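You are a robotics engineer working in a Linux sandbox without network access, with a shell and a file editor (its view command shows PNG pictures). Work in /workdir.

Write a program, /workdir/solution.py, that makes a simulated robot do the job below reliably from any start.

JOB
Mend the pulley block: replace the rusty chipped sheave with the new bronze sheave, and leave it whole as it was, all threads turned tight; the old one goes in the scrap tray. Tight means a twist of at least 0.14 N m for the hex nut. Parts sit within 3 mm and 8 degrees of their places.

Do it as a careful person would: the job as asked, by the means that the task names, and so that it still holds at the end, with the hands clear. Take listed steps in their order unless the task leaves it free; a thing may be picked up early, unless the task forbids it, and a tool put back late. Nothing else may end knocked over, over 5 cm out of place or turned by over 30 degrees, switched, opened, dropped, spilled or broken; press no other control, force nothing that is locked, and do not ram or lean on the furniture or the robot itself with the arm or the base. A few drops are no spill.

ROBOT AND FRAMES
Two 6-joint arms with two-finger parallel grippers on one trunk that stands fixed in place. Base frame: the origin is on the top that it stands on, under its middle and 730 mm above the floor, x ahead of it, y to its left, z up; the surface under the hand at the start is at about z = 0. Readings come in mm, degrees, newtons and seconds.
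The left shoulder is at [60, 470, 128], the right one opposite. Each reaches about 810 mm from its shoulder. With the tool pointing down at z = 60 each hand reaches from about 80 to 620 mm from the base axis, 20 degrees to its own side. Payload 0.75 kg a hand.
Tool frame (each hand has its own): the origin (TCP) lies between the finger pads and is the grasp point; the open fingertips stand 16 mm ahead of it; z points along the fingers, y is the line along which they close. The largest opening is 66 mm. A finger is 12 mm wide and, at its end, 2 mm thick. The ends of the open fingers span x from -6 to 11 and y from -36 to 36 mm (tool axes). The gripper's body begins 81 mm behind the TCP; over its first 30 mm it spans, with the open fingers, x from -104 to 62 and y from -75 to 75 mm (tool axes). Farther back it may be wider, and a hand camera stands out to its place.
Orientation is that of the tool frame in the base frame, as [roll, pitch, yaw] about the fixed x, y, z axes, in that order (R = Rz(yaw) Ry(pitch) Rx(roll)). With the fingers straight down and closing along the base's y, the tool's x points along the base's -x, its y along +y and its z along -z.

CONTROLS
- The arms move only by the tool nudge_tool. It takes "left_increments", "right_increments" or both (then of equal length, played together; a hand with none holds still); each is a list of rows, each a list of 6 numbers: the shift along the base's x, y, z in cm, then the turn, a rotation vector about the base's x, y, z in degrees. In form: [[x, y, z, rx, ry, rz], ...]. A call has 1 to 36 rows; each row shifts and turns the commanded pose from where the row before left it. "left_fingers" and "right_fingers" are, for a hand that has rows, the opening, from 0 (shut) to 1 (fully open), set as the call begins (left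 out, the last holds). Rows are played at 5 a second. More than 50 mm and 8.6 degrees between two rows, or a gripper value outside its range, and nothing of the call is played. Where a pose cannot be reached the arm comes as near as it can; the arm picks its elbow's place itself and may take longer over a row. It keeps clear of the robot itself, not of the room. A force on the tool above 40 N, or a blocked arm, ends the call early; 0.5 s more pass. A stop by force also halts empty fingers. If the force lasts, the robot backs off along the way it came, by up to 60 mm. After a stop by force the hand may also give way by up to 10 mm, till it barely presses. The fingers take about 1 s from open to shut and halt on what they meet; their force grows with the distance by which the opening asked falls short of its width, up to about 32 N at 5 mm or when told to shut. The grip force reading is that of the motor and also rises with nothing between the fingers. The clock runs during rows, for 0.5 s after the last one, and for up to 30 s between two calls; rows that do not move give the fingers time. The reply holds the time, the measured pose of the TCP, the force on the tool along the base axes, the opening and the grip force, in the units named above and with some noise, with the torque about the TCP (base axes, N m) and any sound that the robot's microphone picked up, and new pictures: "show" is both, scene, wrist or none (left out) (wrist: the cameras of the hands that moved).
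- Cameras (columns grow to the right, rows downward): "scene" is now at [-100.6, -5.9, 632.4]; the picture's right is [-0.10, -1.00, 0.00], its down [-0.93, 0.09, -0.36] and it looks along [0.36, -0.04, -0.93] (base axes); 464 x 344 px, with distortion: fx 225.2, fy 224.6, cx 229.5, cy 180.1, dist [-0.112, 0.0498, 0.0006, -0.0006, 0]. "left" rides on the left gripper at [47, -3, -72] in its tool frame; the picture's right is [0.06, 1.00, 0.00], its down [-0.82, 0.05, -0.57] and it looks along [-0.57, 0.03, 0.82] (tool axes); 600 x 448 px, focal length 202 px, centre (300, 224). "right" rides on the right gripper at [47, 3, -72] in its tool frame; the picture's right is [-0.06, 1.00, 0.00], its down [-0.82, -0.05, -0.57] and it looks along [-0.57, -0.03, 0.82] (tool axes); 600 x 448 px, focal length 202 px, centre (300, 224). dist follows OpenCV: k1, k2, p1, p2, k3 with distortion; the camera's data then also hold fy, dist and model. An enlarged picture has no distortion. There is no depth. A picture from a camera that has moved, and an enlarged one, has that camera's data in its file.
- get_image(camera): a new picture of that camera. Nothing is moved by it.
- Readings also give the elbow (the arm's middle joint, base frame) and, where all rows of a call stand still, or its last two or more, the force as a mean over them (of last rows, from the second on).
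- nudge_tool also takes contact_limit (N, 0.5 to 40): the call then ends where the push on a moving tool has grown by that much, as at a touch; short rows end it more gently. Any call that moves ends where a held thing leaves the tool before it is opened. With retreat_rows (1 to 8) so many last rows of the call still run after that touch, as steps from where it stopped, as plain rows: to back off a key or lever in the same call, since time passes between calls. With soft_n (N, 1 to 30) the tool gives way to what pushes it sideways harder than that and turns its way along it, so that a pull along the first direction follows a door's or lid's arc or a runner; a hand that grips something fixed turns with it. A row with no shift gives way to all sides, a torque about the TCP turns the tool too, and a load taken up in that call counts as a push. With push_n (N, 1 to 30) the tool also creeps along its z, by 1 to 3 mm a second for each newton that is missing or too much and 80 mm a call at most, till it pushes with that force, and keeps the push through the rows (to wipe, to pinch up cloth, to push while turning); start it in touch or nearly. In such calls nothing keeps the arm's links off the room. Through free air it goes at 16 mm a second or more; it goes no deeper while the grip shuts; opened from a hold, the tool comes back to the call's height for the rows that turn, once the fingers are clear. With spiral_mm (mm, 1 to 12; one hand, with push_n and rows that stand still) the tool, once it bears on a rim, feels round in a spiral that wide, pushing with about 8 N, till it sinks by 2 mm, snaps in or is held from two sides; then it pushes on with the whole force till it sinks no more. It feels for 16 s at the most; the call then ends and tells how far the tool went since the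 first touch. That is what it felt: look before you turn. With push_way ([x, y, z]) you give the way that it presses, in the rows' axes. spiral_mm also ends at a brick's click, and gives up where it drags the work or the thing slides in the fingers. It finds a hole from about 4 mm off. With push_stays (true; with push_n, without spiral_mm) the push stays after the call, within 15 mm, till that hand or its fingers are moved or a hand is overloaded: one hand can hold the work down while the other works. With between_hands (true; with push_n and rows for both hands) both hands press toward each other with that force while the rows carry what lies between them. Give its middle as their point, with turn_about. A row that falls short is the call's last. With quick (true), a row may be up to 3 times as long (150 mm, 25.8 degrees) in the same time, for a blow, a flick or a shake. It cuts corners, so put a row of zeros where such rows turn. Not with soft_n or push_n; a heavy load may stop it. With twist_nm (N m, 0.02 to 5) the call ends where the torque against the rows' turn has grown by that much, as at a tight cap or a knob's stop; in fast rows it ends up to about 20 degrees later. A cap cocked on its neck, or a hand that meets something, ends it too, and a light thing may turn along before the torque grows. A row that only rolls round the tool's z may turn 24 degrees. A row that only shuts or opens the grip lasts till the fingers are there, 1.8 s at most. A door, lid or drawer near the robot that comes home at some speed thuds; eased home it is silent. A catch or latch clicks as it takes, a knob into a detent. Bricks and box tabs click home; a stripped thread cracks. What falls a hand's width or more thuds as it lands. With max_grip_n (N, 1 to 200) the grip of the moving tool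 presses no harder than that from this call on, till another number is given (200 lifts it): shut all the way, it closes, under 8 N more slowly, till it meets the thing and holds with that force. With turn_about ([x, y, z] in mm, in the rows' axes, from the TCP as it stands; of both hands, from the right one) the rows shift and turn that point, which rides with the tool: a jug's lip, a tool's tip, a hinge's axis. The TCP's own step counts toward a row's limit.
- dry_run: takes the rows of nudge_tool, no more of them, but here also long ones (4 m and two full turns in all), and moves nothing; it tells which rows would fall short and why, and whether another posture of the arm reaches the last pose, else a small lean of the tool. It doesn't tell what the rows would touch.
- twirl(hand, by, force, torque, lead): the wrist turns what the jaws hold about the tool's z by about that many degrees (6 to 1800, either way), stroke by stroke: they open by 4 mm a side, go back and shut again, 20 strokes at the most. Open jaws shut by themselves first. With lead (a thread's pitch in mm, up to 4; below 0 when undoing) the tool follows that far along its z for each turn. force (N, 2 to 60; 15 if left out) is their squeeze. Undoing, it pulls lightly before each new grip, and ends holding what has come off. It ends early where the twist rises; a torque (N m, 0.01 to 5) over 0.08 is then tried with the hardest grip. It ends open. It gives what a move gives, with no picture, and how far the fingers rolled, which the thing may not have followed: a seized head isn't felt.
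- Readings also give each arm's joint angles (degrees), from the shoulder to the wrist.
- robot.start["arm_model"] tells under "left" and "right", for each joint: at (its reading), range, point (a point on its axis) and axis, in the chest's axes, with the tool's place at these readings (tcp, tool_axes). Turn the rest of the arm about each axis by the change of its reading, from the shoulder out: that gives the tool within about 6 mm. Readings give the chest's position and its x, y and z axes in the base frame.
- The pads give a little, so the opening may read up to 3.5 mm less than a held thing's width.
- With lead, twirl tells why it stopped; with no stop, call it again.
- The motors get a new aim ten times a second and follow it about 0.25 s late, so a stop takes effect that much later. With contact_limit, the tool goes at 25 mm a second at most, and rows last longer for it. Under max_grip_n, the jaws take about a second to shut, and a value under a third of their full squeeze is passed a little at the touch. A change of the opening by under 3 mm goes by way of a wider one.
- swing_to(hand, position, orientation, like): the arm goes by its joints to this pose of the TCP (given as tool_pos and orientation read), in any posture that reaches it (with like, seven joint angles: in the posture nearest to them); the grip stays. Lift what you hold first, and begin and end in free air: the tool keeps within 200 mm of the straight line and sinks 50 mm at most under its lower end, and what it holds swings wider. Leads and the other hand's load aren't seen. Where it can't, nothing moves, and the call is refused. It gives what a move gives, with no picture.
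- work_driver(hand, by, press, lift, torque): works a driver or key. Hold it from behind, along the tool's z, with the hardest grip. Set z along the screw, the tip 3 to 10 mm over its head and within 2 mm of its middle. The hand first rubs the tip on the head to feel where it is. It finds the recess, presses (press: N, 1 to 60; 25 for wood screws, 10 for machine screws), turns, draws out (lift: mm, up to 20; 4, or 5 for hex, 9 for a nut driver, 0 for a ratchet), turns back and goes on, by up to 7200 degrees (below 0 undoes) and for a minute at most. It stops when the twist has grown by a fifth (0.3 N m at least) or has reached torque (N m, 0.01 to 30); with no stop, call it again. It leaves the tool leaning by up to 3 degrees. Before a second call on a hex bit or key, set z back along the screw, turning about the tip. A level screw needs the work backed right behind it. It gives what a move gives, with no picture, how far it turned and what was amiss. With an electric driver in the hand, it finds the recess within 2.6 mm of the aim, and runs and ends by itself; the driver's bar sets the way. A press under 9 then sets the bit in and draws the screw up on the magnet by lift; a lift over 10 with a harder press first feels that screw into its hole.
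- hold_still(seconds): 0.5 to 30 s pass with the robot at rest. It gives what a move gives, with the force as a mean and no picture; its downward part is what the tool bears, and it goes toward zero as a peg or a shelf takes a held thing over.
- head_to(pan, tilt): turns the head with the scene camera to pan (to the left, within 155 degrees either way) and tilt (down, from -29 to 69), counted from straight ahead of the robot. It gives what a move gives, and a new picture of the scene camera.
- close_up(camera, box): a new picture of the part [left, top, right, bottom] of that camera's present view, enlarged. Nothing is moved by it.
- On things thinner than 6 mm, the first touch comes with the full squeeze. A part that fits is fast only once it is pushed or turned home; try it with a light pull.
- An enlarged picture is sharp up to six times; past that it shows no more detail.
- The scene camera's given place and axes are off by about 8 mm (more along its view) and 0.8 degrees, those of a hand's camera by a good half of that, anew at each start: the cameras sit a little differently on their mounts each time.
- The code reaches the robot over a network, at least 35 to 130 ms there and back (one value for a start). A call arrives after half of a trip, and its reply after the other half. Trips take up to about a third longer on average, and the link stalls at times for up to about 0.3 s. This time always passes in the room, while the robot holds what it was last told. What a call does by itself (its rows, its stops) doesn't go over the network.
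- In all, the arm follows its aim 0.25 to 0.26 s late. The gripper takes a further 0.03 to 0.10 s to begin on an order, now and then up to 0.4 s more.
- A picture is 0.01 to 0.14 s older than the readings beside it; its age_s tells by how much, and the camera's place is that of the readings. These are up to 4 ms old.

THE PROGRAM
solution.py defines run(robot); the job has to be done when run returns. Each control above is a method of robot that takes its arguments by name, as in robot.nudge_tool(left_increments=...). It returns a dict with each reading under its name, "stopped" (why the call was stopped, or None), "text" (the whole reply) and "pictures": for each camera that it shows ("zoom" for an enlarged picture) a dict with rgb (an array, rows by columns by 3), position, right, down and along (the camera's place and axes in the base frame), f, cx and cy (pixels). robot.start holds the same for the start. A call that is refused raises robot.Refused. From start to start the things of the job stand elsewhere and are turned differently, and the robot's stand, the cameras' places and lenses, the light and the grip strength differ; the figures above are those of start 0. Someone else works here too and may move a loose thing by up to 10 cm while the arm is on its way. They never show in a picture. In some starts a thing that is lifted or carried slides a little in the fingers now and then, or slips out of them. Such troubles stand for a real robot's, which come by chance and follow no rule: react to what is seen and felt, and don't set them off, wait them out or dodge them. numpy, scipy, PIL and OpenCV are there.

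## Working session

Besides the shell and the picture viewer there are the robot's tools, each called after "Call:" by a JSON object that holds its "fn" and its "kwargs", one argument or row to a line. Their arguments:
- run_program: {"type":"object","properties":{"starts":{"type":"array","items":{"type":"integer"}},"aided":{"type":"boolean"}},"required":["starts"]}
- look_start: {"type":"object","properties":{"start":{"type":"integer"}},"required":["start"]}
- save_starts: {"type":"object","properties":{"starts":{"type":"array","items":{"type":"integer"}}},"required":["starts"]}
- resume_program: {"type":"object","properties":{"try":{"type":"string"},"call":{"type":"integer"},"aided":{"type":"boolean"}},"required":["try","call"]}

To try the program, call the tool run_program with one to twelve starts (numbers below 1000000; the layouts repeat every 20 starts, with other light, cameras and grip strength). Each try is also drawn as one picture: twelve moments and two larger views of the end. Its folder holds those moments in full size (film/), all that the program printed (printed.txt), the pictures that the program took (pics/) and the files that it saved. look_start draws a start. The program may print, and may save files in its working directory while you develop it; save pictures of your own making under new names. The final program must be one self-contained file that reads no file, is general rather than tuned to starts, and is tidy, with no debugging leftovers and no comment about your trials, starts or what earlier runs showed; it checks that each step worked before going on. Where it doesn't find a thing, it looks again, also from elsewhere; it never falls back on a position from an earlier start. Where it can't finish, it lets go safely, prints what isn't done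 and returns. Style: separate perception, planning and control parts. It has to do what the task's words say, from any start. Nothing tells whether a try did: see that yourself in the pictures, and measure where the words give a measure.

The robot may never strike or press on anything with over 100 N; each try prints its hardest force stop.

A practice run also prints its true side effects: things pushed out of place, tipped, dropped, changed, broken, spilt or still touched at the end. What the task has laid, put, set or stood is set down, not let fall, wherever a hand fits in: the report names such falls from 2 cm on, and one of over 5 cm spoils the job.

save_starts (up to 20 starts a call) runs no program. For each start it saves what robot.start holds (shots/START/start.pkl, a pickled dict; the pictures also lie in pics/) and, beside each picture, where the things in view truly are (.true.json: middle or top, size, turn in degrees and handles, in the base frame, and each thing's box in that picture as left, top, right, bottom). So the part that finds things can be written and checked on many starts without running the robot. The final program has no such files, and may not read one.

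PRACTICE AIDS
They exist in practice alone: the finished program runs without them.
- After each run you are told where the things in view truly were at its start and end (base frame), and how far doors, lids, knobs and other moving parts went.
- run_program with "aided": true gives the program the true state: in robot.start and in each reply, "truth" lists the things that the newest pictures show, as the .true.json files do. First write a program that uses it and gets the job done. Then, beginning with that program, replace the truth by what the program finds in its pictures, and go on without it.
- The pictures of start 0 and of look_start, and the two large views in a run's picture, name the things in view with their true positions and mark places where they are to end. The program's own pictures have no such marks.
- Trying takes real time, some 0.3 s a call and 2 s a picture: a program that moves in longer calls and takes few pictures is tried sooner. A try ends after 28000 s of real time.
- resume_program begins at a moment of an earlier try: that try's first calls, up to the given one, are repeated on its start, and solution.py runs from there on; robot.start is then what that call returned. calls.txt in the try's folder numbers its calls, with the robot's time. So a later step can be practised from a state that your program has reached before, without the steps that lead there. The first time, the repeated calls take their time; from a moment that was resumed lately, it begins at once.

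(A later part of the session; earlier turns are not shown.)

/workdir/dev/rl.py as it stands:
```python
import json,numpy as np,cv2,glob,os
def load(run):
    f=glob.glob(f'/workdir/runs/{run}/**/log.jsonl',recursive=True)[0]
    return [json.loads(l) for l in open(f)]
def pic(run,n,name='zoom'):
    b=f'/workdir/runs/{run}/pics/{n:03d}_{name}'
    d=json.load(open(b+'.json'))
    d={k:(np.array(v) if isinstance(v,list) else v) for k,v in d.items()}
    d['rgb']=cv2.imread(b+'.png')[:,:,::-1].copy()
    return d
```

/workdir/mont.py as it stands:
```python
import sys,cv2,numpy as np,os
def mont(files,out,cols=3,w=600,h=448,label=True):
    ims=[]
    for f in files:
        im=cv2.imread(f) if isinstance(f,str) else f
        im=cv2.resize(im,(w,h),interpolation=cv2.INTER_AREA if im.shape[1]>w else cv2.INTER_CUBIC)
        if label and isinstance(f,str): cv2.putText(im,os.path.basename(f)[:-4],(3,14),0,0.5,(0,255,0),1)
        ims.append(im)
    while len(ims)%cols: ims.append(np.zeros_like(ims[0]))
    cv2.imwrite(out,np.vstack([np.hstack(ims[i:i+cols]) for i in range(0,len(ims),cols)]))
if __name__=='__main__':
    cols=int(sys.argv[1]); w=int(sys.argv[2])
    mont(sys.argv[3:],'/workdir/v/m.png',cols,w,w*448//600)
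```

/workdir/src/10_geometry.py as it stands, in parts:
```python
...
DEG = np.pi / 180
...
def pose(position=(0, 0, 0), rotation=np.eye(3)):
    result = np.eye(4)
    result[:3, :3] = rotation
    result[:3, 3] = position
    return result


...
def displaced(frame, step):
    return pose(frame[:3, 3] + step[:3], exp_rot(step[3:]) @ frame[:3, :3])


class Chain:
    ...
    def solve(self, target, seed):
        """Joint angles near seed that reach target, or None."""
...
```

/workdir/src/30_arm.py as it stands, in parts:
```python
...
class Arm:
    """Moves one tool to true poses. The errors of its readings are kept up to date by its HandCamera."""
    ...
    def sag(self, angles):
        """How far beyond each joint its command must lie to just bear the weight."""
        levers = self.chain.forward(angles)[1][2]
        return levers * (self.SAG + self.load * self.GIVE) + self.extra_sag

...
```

View /workdir/v/m.png

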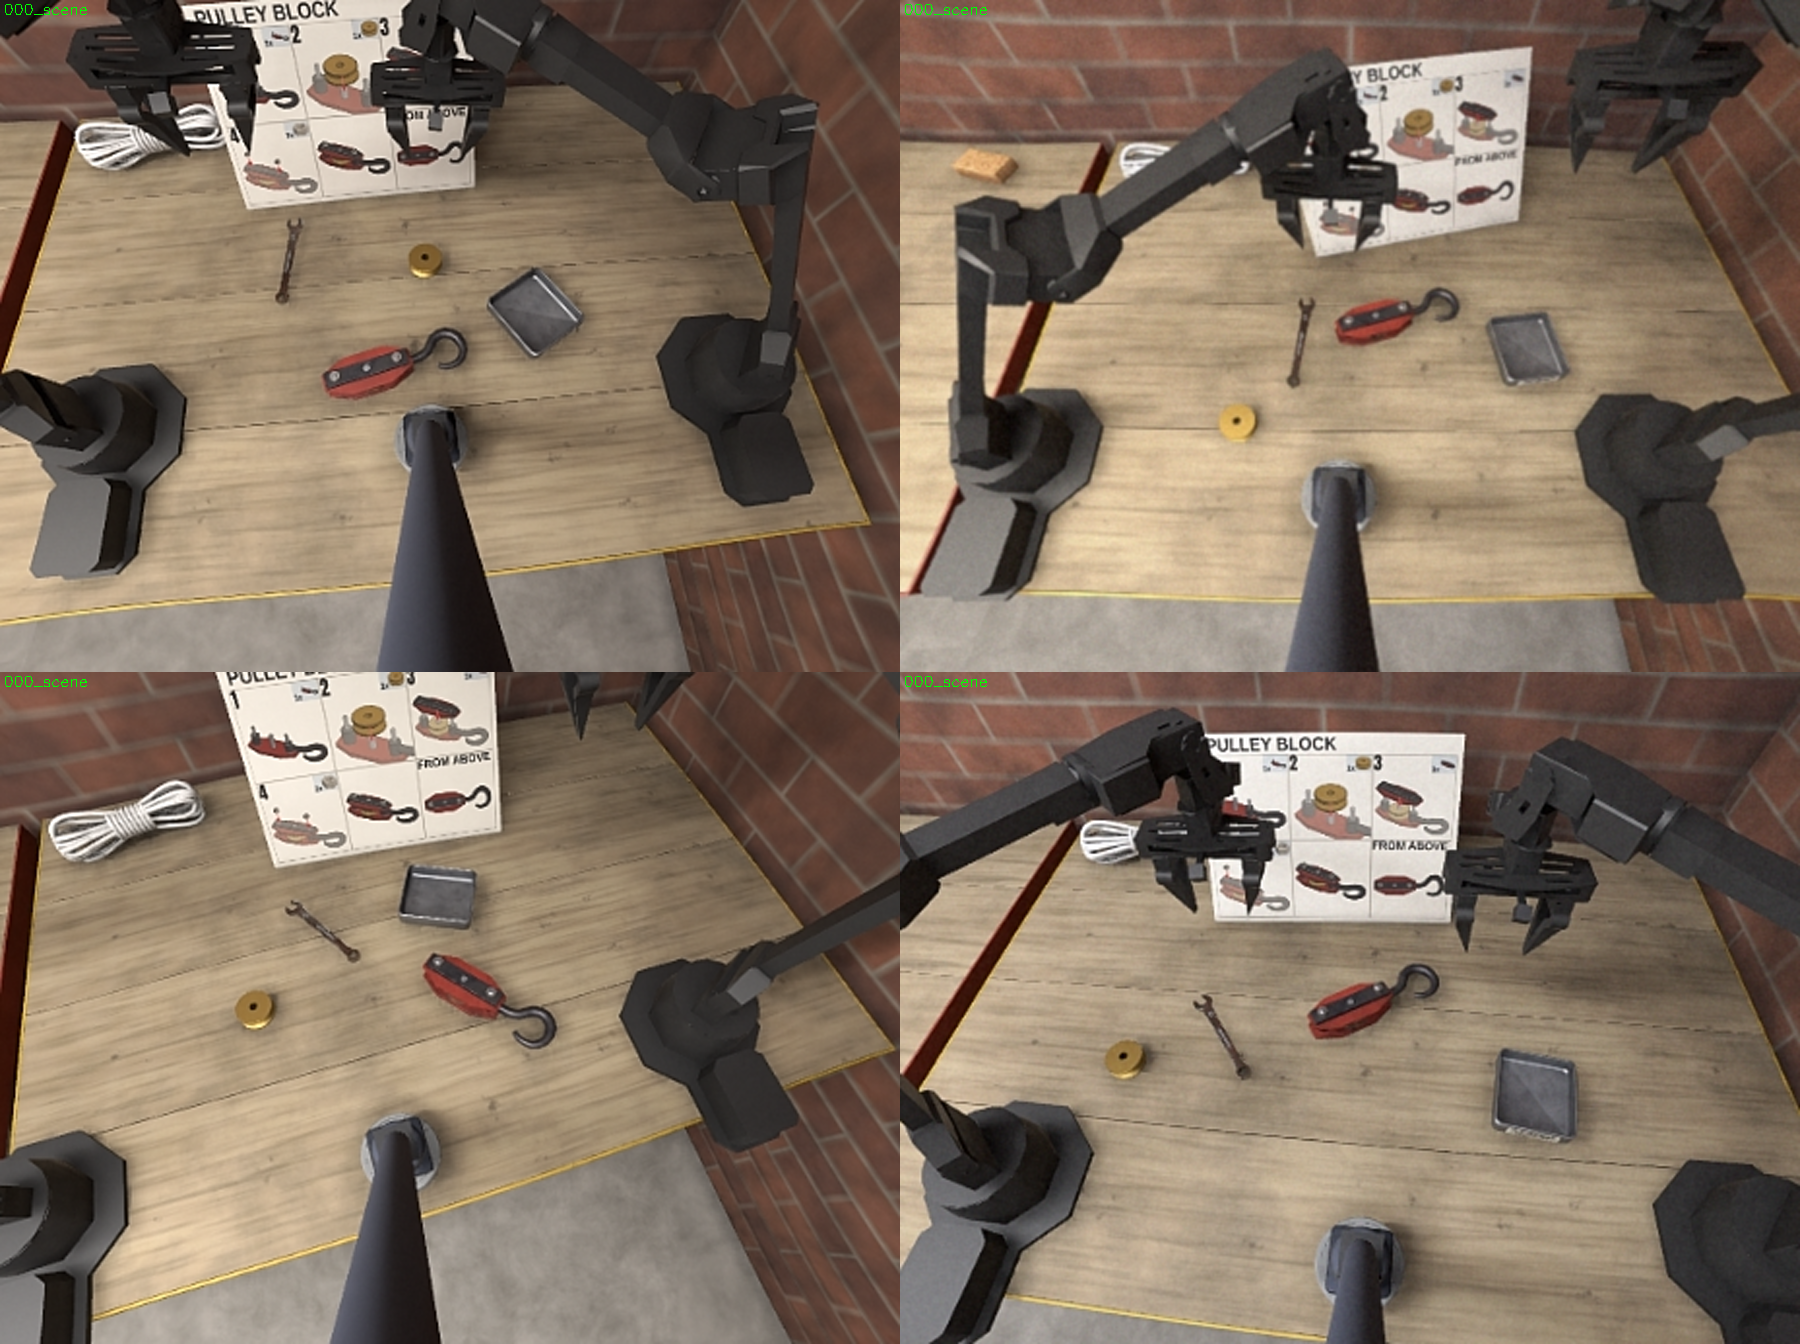

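```bash
cd /workdir; ls runs/007_start9/pics | head -70 | tr '\n' ' '; cat runs/007_start9/out.txt | head -60; python3 mont.py 3 600 runs/007_start9/fit_*.jpg
```

```text
000_left.json 000_left.png 000_right.json 000_right.png 000_scene.json 000_scene.png 006_zoom.json 006_zoom.png 007_zoom.json 007_zoom.png 011_zoom.json 011_zoom.png 012_zoom.json 012_zoom.png 018_zoom.json 018_zoom.png 019_zoom.json 019_zoom.png 028_right.json 028_right.png 029_zoom.json 029_zoom.png 043_right.json 043_right.png 044_zoom.json 044_zoom.png 058_right.json 058_right.png 059_zoom.json 059_zoom.png 066_right.json 066_right.png 067_zoom.json 067_zoom.png 081_right.json 081_right.png 082_zoom.json 082_zoom.png 095_right.json 095_right.png 096_zoom.json 096_zoom.png 102_right.json 102_right.png 103_zoom.json 103_zoom.png 114_right.json 114_right.png 115_zoom.json 115_zoom.png 128_right.json 128_right.png 129_zoom.json 129_zoom.png 142_right.json 142_right.png 143_zoom.json 143_zoom.png 152_right.json 152_right.png 153_zoom.json 153_zoom.png 166_right.json 166_right.png 167_zoom.json 167_zoom.png 175_right.json 175_right.png 176_zoom.json 176_zoom.png    [0] fit <lambda> n=142 share=0.97
   [3] l move to [300. 400. 250.] err [1.2 0.8 4.1] [-0.1 -0.2 -0. ] F [ 5.  -2.4  4.7] w 66.0 
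   [4] r move to [286. -57. 110.] err [-0.4 -1.4  0.2] [ 0.1 -0.1 -0. ] F [-4.7 -7.9 -3. ] w 66.0 
   [5] fit <lambda> n=146 share=1.00
True [ 48.08   3.35 -70.38]
   [6] fit closed_block_outline n=326 share=0.91
[284.59 -60.64   0.  ] -73.18916601579456 [ 0.18 -0.28 -0.07 -2.07  1.49 -0.01] [-0.05  0.11  0.31]
   [7] r move to [ 297.9 -104.7   71.5] err [-0.7 -0.2  0.4] [ 0.2 -0.2 -0.2] F [-0.3 -0.4 -1.3] w 29.9 
   [8] r trim err [0.  0.2 0.5] [ 0.3 -0.4 -0.1] dq [-0.  -0.   0.1 -0.1 -0.3 -0.1] 
   [9] fit closed_block_outline n=204 share=0.86
[285.23 -61.79   0.  ] -73.11960206031394 [ 0.18 -0.34  0.05 -2.14  1.43 -0.2 ] [-0.05  0.12 -0.03]
   [10] fit nut_outline n=46 share=0.66
nut [0.46 0.03] 30.267297027612766 in tool [-1.54  0.44 31.06]
   [11] r move to [ 298.8 -106.2   57.3] err [-0.9 -0.1  0.3] [ 0.1 -0.   0.4] F [1.5 3.8 2.8] w 30.3 
   [12] r trim err [-0.2  0.6  0.6] [ 0.3 -0.3  0.1] dq [ 0.  -0.1  0.  -0.1 -0.3  0.4] 
   [13] r trim err [ 1.1 -0.2  0.7] [ 0.2 -0.6 -0.2] dq [-0.  -0.   0.  -0.4 -0.1  0.4] 
   [14] r trim err [ 0.  -0.4  0.6] [ 0.2 -0.4 -0.2] dq [ 0.  -0.   0.1  0.2  0.1 -0.1] 
   [15] fit closed_block_outline n=196 share=0.85
[285.45 -61.4    0.  ] -73.18157688451383 [ 0.19 -0.27 -0.05 -2.17  1.49 -0.2 ] [-0.05  0.12 -0.06]
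   [16] fit nut_outline n=53 share=0.76
nut [ 0.37 -0.15] -30.315332805116324 in tool [ 0.46 -0.4  17.3 ]
   [18] r trim err [0.3 0.5 0.4] [ 0.7 -0.3 -0. ] dq [-0.1 -0.   0.1  0.4 -0.1  0.3] 
0 11.9 [ 298.84 -105.29   57.68] -> 11.9 [ 298.82 -105.38   58.57] [  56.56   21.03   94.78    2.06   62.21 -138.84] [3.2 4.7 1.6] [ 0.03 -0.02  0.  ] 35.0
   [23] get_image t=None: taken | stopped: None
    [ 297.98 -106.45   58.05] [('hook', [302.0, -101.0, 26.0], -72.0, 0), ('hex ', [272.0, -13.0, 44.0], -72.0, 0), ('hex ', [300.0, -101.0, 45.0], -133.0, 0)]
   [25] r trim err [ 0.3  0.2 -0.3] [ 0.7 -0.5 -0. ] dq [-0.1  0.  -0.  -0.  -0.3  0.7] 
   [26] r trim err [ 0.8  0.2 -0.4] [ 0.7 -0.7  0.1] dq [ 0.  -0.   0.1 -0.1 -0.2 -0. ] 
   [27] r trim err [-0.8 -0.4 -0.5] [ 0.7 -0.4 -0.3] dq [ 0.  -0.1  0.2  0.3  0.1  0.2] 
   [28] r trim err [-2.1 -1.9  0.3] [-0.1 -0.1  0. ] dq [ 0.2  0.1 -0.4 -0.3  1.1 -0. ] 
   [29] r trim err [ 0.2 -0.3  0.5] [ 0.4 -0.8 -0.3] dq [ 0.  -0.1  0.1 -0.4 -0.8  0.5] 
   [30] r trim err [-0.7 -0.2 -0.4] [ 0.5 -0.7 -0.2] dq [ 0.  -0.   0.2  0.2 -0.2 -0.1] 
1 11.9 [ 298.58 -106.18   57.95] -> 11.9 [ 298.06 -105.92   58.84] [  56.73   20.7    95.24    1.77   61.81 -138.61] [2.3 6.4 1.8] [ 0.02  0.11 -0.04] 54.0
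   [35] get_image t=None: taken | stopped: None
    [ 297.38 -106.63   58.33] [('hook', [302.0, -101.0, 26.0], -73.0, 0), ('hex ', [272.0, -13.0, 44.0], -73.0, 0), ('hex ', [299.0, -101.0, 46.0], 167.0, 0)]
   [37] r trim err [-1.5 -3.1  1. ] [-0.1 -0.1 -0.2] dq [-0.3  0.  -0.5  0.4  1.4  0.5] 
   [38] r trim err [-0.5 -1.7  0.3] [ 0.3 -0.2  0.1] dq [-0.1  0.1 -0.1  0.1 -0.4 -0.4] 
   [39] r trim err [-0.3 -0.3  0.1] [ 0.8 -0.3 -0. ] dq [ 0.  -0.   0.1  0.2 -0.6  0. ] 
   [40] r trim err [-0.3 -0.4 -1.3] [ 0.9 -0.4 -0.1] dq [-0.  -0.   0.3  0.  -0.5  0.1] 
   [41] r trim err [-0.4 -1.1 -0.4] [ 0.2  0.  -0.1] dq [-0.   0.4 -0.7 -0.1  1.3  0. ] 
   [42] r trim err [ 0.9 -0.2 -0.3] [ 0.6 -0.2 -0.1] dq [-0.1 -0.   0.   0.  -0.5 -0.1] 
2 11.9 [ 298.91 -105.27   59.1 ] -> 11.9 [ 299.05 -105.47   59.9 ] [  56.48   20.88   94.74    2.19   62.31 -138.82] [2.7 4.8 0.2] [-0.03  0.03  0.  ] 73.1
   [47] get_image t=None: taken | stopped: None
    [ 298.52 -106.04   59.57] [('hook', [302.0, -101.0, 26.0], -73.0, 0), ('hex ', [272.0, -13.0, 44.0], -72.0, 0), ('hex ', [300.0, -101.0, 47.0], 106.0, 0)]
3 11.9 [ 298.63 -106.28   59.54] -> 11.9 [ 297.92 -106.04   60.31] [  56.47   20.79   94.79    2.4    62.57 -138.82] [-0.4 -0.1 -0.4] [ 0.2  -0.15 -0.03] 81.6
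   [53] get_image t=None: taken | stopped: None
    [ 298.95 -106.49   60.27] [('hook', [301.0, -101.0, 26.0], -73.0, 0), ('hex ', [272.0, -13.0, 44.0], -73.0, 0), ('hex ', [299.0, -101.0, 48.0], 46.0, 0)]
   [55] r trim err [-0.5 -1.  -0.9] [0.  0.2 0. ] dq [ 0.   0.4 -0.6  0.1  1.1  0.4] 
   [56] r trim err [ 0.  -0.8  1.6] [ 0.2 -0.1 -0. ] dq [ 0.  -0.3  0.  -0.2 -0.   0.2] 
   [57] r trim err [-1.2 -0.8  1. ] [ 0.6 -0.1  0. ] dq [ 0.  -0.2  0.4  0.3 -0.5 -0.1] 
   [58] r trim err [-0.1 -1.9 -0.6] [ 0.6 -0.4 -0.2] dq [-0.1 -0.   0.4 -0.3 -0.5  0.2] 
   [59] r trim err [-1.3 -1.7 -1.4] [ 0.1  0.4 -0.1] dq [-0.   0.4 -0.5  0.4  0.9 -0.3] 
   [60] r trim err [-1.2 -1.3 -2. ] [ 0.3  0.3 -0. ] dq [ 0.  -0.   0.1  0.  -0.4 -0.1] 
4 12.2 [ 298.19 -107.15   59.7 ] -> 12.2 [ 296.66 -107.07   60.64] [  56.46   20.91   94.53    2.58   63.41 -139.2 ] [1.9 2.9 3. ] [ 0.04 -0.11 -0.03] 100.9
   [65] get_image t=None: taken | stopped: None
    [ 297.39 -107.8    60.7 ] [('hook', [301.0, -102.0, 26.0], -74.0, 0), ('hex ', [273.0, -14.0, 44.0], -74.0, 0), ('hex ', [299.0, -102.0, 49.0], -13.0, 0)]
   [67] r trim err [-1.1 -1.2 -0.7] [0.3 0.2 0. ] dq [ 0.1 -0.  -0.2 -0.1  0.1  0.4] 
   [68] r trim err [-0.9  0.1 -1.5] [0.7 0.  0.1] dq [ 0.1 -0.   0.2  0.1 -0.7  0. ] 
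   [69] r trim err [-1.4 -1.3 -0.7] [ 0.3  0.2 -0. ] dq [ 0.  -0.  -0.2 -0.2  0.7  0.2] 
   [70] r trim err [ 0.5 -0.4 -1.3] [ 0.6 -0.4  0.1] dq [-0.   0.   0.1 -0.3 -0.7 -0.1] 
   [71] r trim err [-0.3  0.3  0.3] [ 0.6 -0.2  0.1] dq [ 0.1 -0.1 -0.2  0.1  0.4  0.1] 
```

View /workdir/v/m.png

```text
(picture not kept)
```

```bash
cd /workdir; cat > dev/an4.py <<'E'
import sys,glob; sys.path.insert(0,'dev')
exec(''.join(open(f).read() for f in sorted(glob.glob('src/*.py'))))
from rl import *
np.set_printoptions(precision=2,suppress=True,linewidth=200)
def trims(run,side='right'):
    L=load(run)
    class Lk: pass
    lk=Lk(); lk.readings=L[0]['r']; A=Arm(lk,side); cmd=None; out=[]
    for e in L[1:]:
        if 'clock' not in e['r']: continue
        q0=A.angles; lk.readings=e['r']; q1=A.angles
        if e['call']=='swing_to' and e['kw']['hand']==side:
            cmd=pose(e['kw']['position'],Rotation.from_euler('xyz',e['kw']['orientation'],degrees=True).as_matrix())
        rows=e['kw'].get(side+'_increments')
        if rows:
            cs=[]; c0=A.chain.solve(cmd,q0)
            for r in rows:
                cmd=displaced(cmd,np.array(r)*np.r_[[10.]*3,[DEG]*3]); cs.append(cmd)
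            if len(rows)==6 and np.abs(rows[1]).max()<1e-9:
                cs=[A.chain.solve(c,q1) for c in cs]
                goal=cs[-1]-A.sag(q1); sense=np.sign(np.round((cs[-2]-cs[-1])/DEG,2))
                out.append((e['n'],q0,goal,sense,q1))
    return out
if __name__=='__main__':
  for run in sys.argv[1:]:
    print(run)
    for n,q0,goal,sense,q1 in trims(run)[:34]:
        print(n,' | '.join((f"{'+' if s>0 else '-'}{(g-a)/DEG:5.2f}>{(b-g)/DEG:5.2f}" if s else f"       {(b-a)/DEG:5.2f}") for a,g,s,b in zip(q0,goal,sense,q1)))
E
python3 dev/an4.py 007_start9 007_start1
```

```text
007_start9
8        -0.01 |        -0.04 |         0.06 | +-0.15> 0.05 | +-0.14>-0.13 | +-0.14> 0.05
12         0.02 |        -0.05 |         0.02 | +-0.22> 0.11 | +-0.16>-0.12 | + 0.52>-0.13
13        -0.05 |        -0.03 |         0.04 | +-0.16>-0.22 | + 0.11>-0.19 | + 0.19> 0.22
14         0.03 |        -0.05 |         0.09 | + 0.34>-0.13 | + 0.14>-0.05 | +-0.32> 0.23
18        -0.08 |        -0.04 |         0.05 | + 0.18> 0.20 | + 0.22>-0.29 | + 0.44>-0.16
25        -0.05 |         0.01 |        -0.02 |        -0.01 | +-0.21>-0.12 | + 0.78>-0.06
26         0.00 |        -0.03 |         0.08 |        -0.13 | + 0.15>-0.35 |        -0.02
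27         0.00 |        -0.10 |         0.18 | + 0.18> 0.14 | + 0.23>-0.10 |         0.22
28         0.16 | + 0.56>-0.45 | --1.03> 0.68 | +-0.18>-0.12 | + 1.29>-0.19 | +-0.16> 0.13
29         0.02 |        -0.05 |         0.07 | +-0.19>-0.18 | --0.72>-0.10 | + 0.12> 0.38
30         0.03 |        -0.01 |         0.19 | + 0.13> 0.04 |        -0.21 | +-0.30> 0.22
37 +-0.26>-0.02 | + 0.66>-0.61 | --1.31> 0.80 | + 0.41>-0.05 | + 1.54>-0.14 | + 0.33> 0.20
38        -0.05 | + 0.58>-0.45 | --0.71> 0.65 | + 0.13>-0.03 |        -0.41 | +-0.29>-0.11
39         0.01 |        -0.05 |         0.12 | + 0.16> 0.01 | +-0.43>-0.13 |         0.00
40        -0.01 |        -0.02 |         0.32 |         0.01 |        -0.50 | + 0.02> 0.07
41        -0.01 | + 0.55>-0.20 | --1.18> 0.44 |        -0.06 | + 1.62>-0.34 |         0.02
42        -0.09 |        -0.04 |         0.04 |         0.00 | +-0.28>-0.18 | +-0.11> 0.01
55         0.01 | + 0.40>-0.04 | --0.91> 0.27 | + 0.13>-0.02 | + 1.24>-0.12 | + 0.45>-0.06
56         0.05 | +-0.11>-0.23 | + 0.00> 0.02 |        -0.22 | +-0.25> 0.21 |         0.22
57         0.03 | + 0.21>-0.41 | + 0.00> 0.44 | + 0.15> 0.11 | +-0.24>-0.23 | +-0.10>-0.04
58        -0.09 | + 0.14>-0.16 | +-0.00> 0.37 | +-0.18>-0.08 | +-0.37>-0.15 | + 0.11> 0.10
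59        -0.02 | + 0.61>-0.18 | --1.12> 0.60 | + 0.26> 0.14 | + 1.18>-0.31 | +-0.25>-0.04
60         0.01 | +-0.00>-0.01 | +-0.35> 0.49 |         0.01 |        -0.36 |        -0.06
67         0.06 | +-0.00>-0.02 | +-0.40> 0.20 |        -0.08 |         0.11 | + 0.35> 0.05
68         0.06 |        -0.03 |         0.22 |         0.05 | +-0.43>-0.27 |         0.00
69         0.02 | +-0.01>-0.01 | +-0.36> 0.20 | +-0.29> 0.13 | + 0.49> 0.18 | + 0.23>-0.02
70        -0.02 |         0.02 |         0.10 | +-0.13>-0.14 | +-0.49>-0.19 |        -0.07
71         0.09 | + 0.00>-0.05 | +-0.30> 0.05 | + 0.18>-0.06 | + 0.51>-0.12 |         0.08
84        -0.00 |        -0.04 |         0.11 |        -0.09 |         0.05 | + 0.39> 0.03
85        -0.06 | + 0.62>-0.35 | --1.11> 0.48 | + 0.11> 0.06 | + 1.29>-0.01 |        -0.14
86 + 0.23>-0.04 |         0.02 |        -0.01 | +-0.42> 0.14 | --0.64> 0.26 | + 0.40>-0.10
87        -0.03 |        -0.02 |         0.02 |        -0.00 | +-0.25> 0.05 |        -0.07
94         0.00 |        -0.01 |         0.04 | +-0.26> 0.08 | +-0.30> 0.16 | + 0.80> 0.10
95         0.05 | + 0.46>-0.37 | --0.91> 0.31 | +-0.11>-0.00 | + 1.05>-0.08 |         0.27
007_start1
8         0.00 |        -0.01 |        -0.04 | + 0.23> 0.05 | + 0.30>-0.03 |         0.01
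9         0.02 | + 0.12>-0.01 | + 0.00>-0.27 |        -0.09 |         0.34 |         0.07
10        -0.00 | + 0.16> 0.06 | +-0.00>-0.11 |        -0.11 |         0.11 |         0.01
14        -0.02 | + 0.25>-0.15 | + 0.00>-0.01 | +-0.10> 0.11 | + 0.33> 0.01 | + 0.18>-0.15
15         0.01 | + 0.15>-0.00 | +-0.00>-0.10 |        -0.11 |         0.20 | + 0.13>-0.05
31         0.02 |         0.00 |        -0.12 |        -0.10 | + 0.21> 0.05 | + 0.86> 0.05
44         0.00 | +-0.00>-0.01 | + 0.18> 0.13 |        -0.10 |        -0.05 | + 0.85>-0.18
57        -0.02 |         0.01 |        -0.09 |        -0.02 |         0.00 | + 1.00>-0.10
76        -0.00 |        -0.01 |        -0.09 | + 0.12>-0.20 | + 0.25> 0.25 | + 0.67> 0.13
89         0.02 |         0.01 |        -0.06 |        -0.08 | + 0.16> 0.05 | + 0.83>-0.16
96        -0.00 | + 0.16>-0.15 | + 0.00>-0.03 |         0.04 | + 0.11> 0.05 | + 0.63>-0.14
97        -0.02 | + 0.16> 0.06 | +-0.00>-0.21 |         0.00 |         0.40 | + 0.14>-0.01
```

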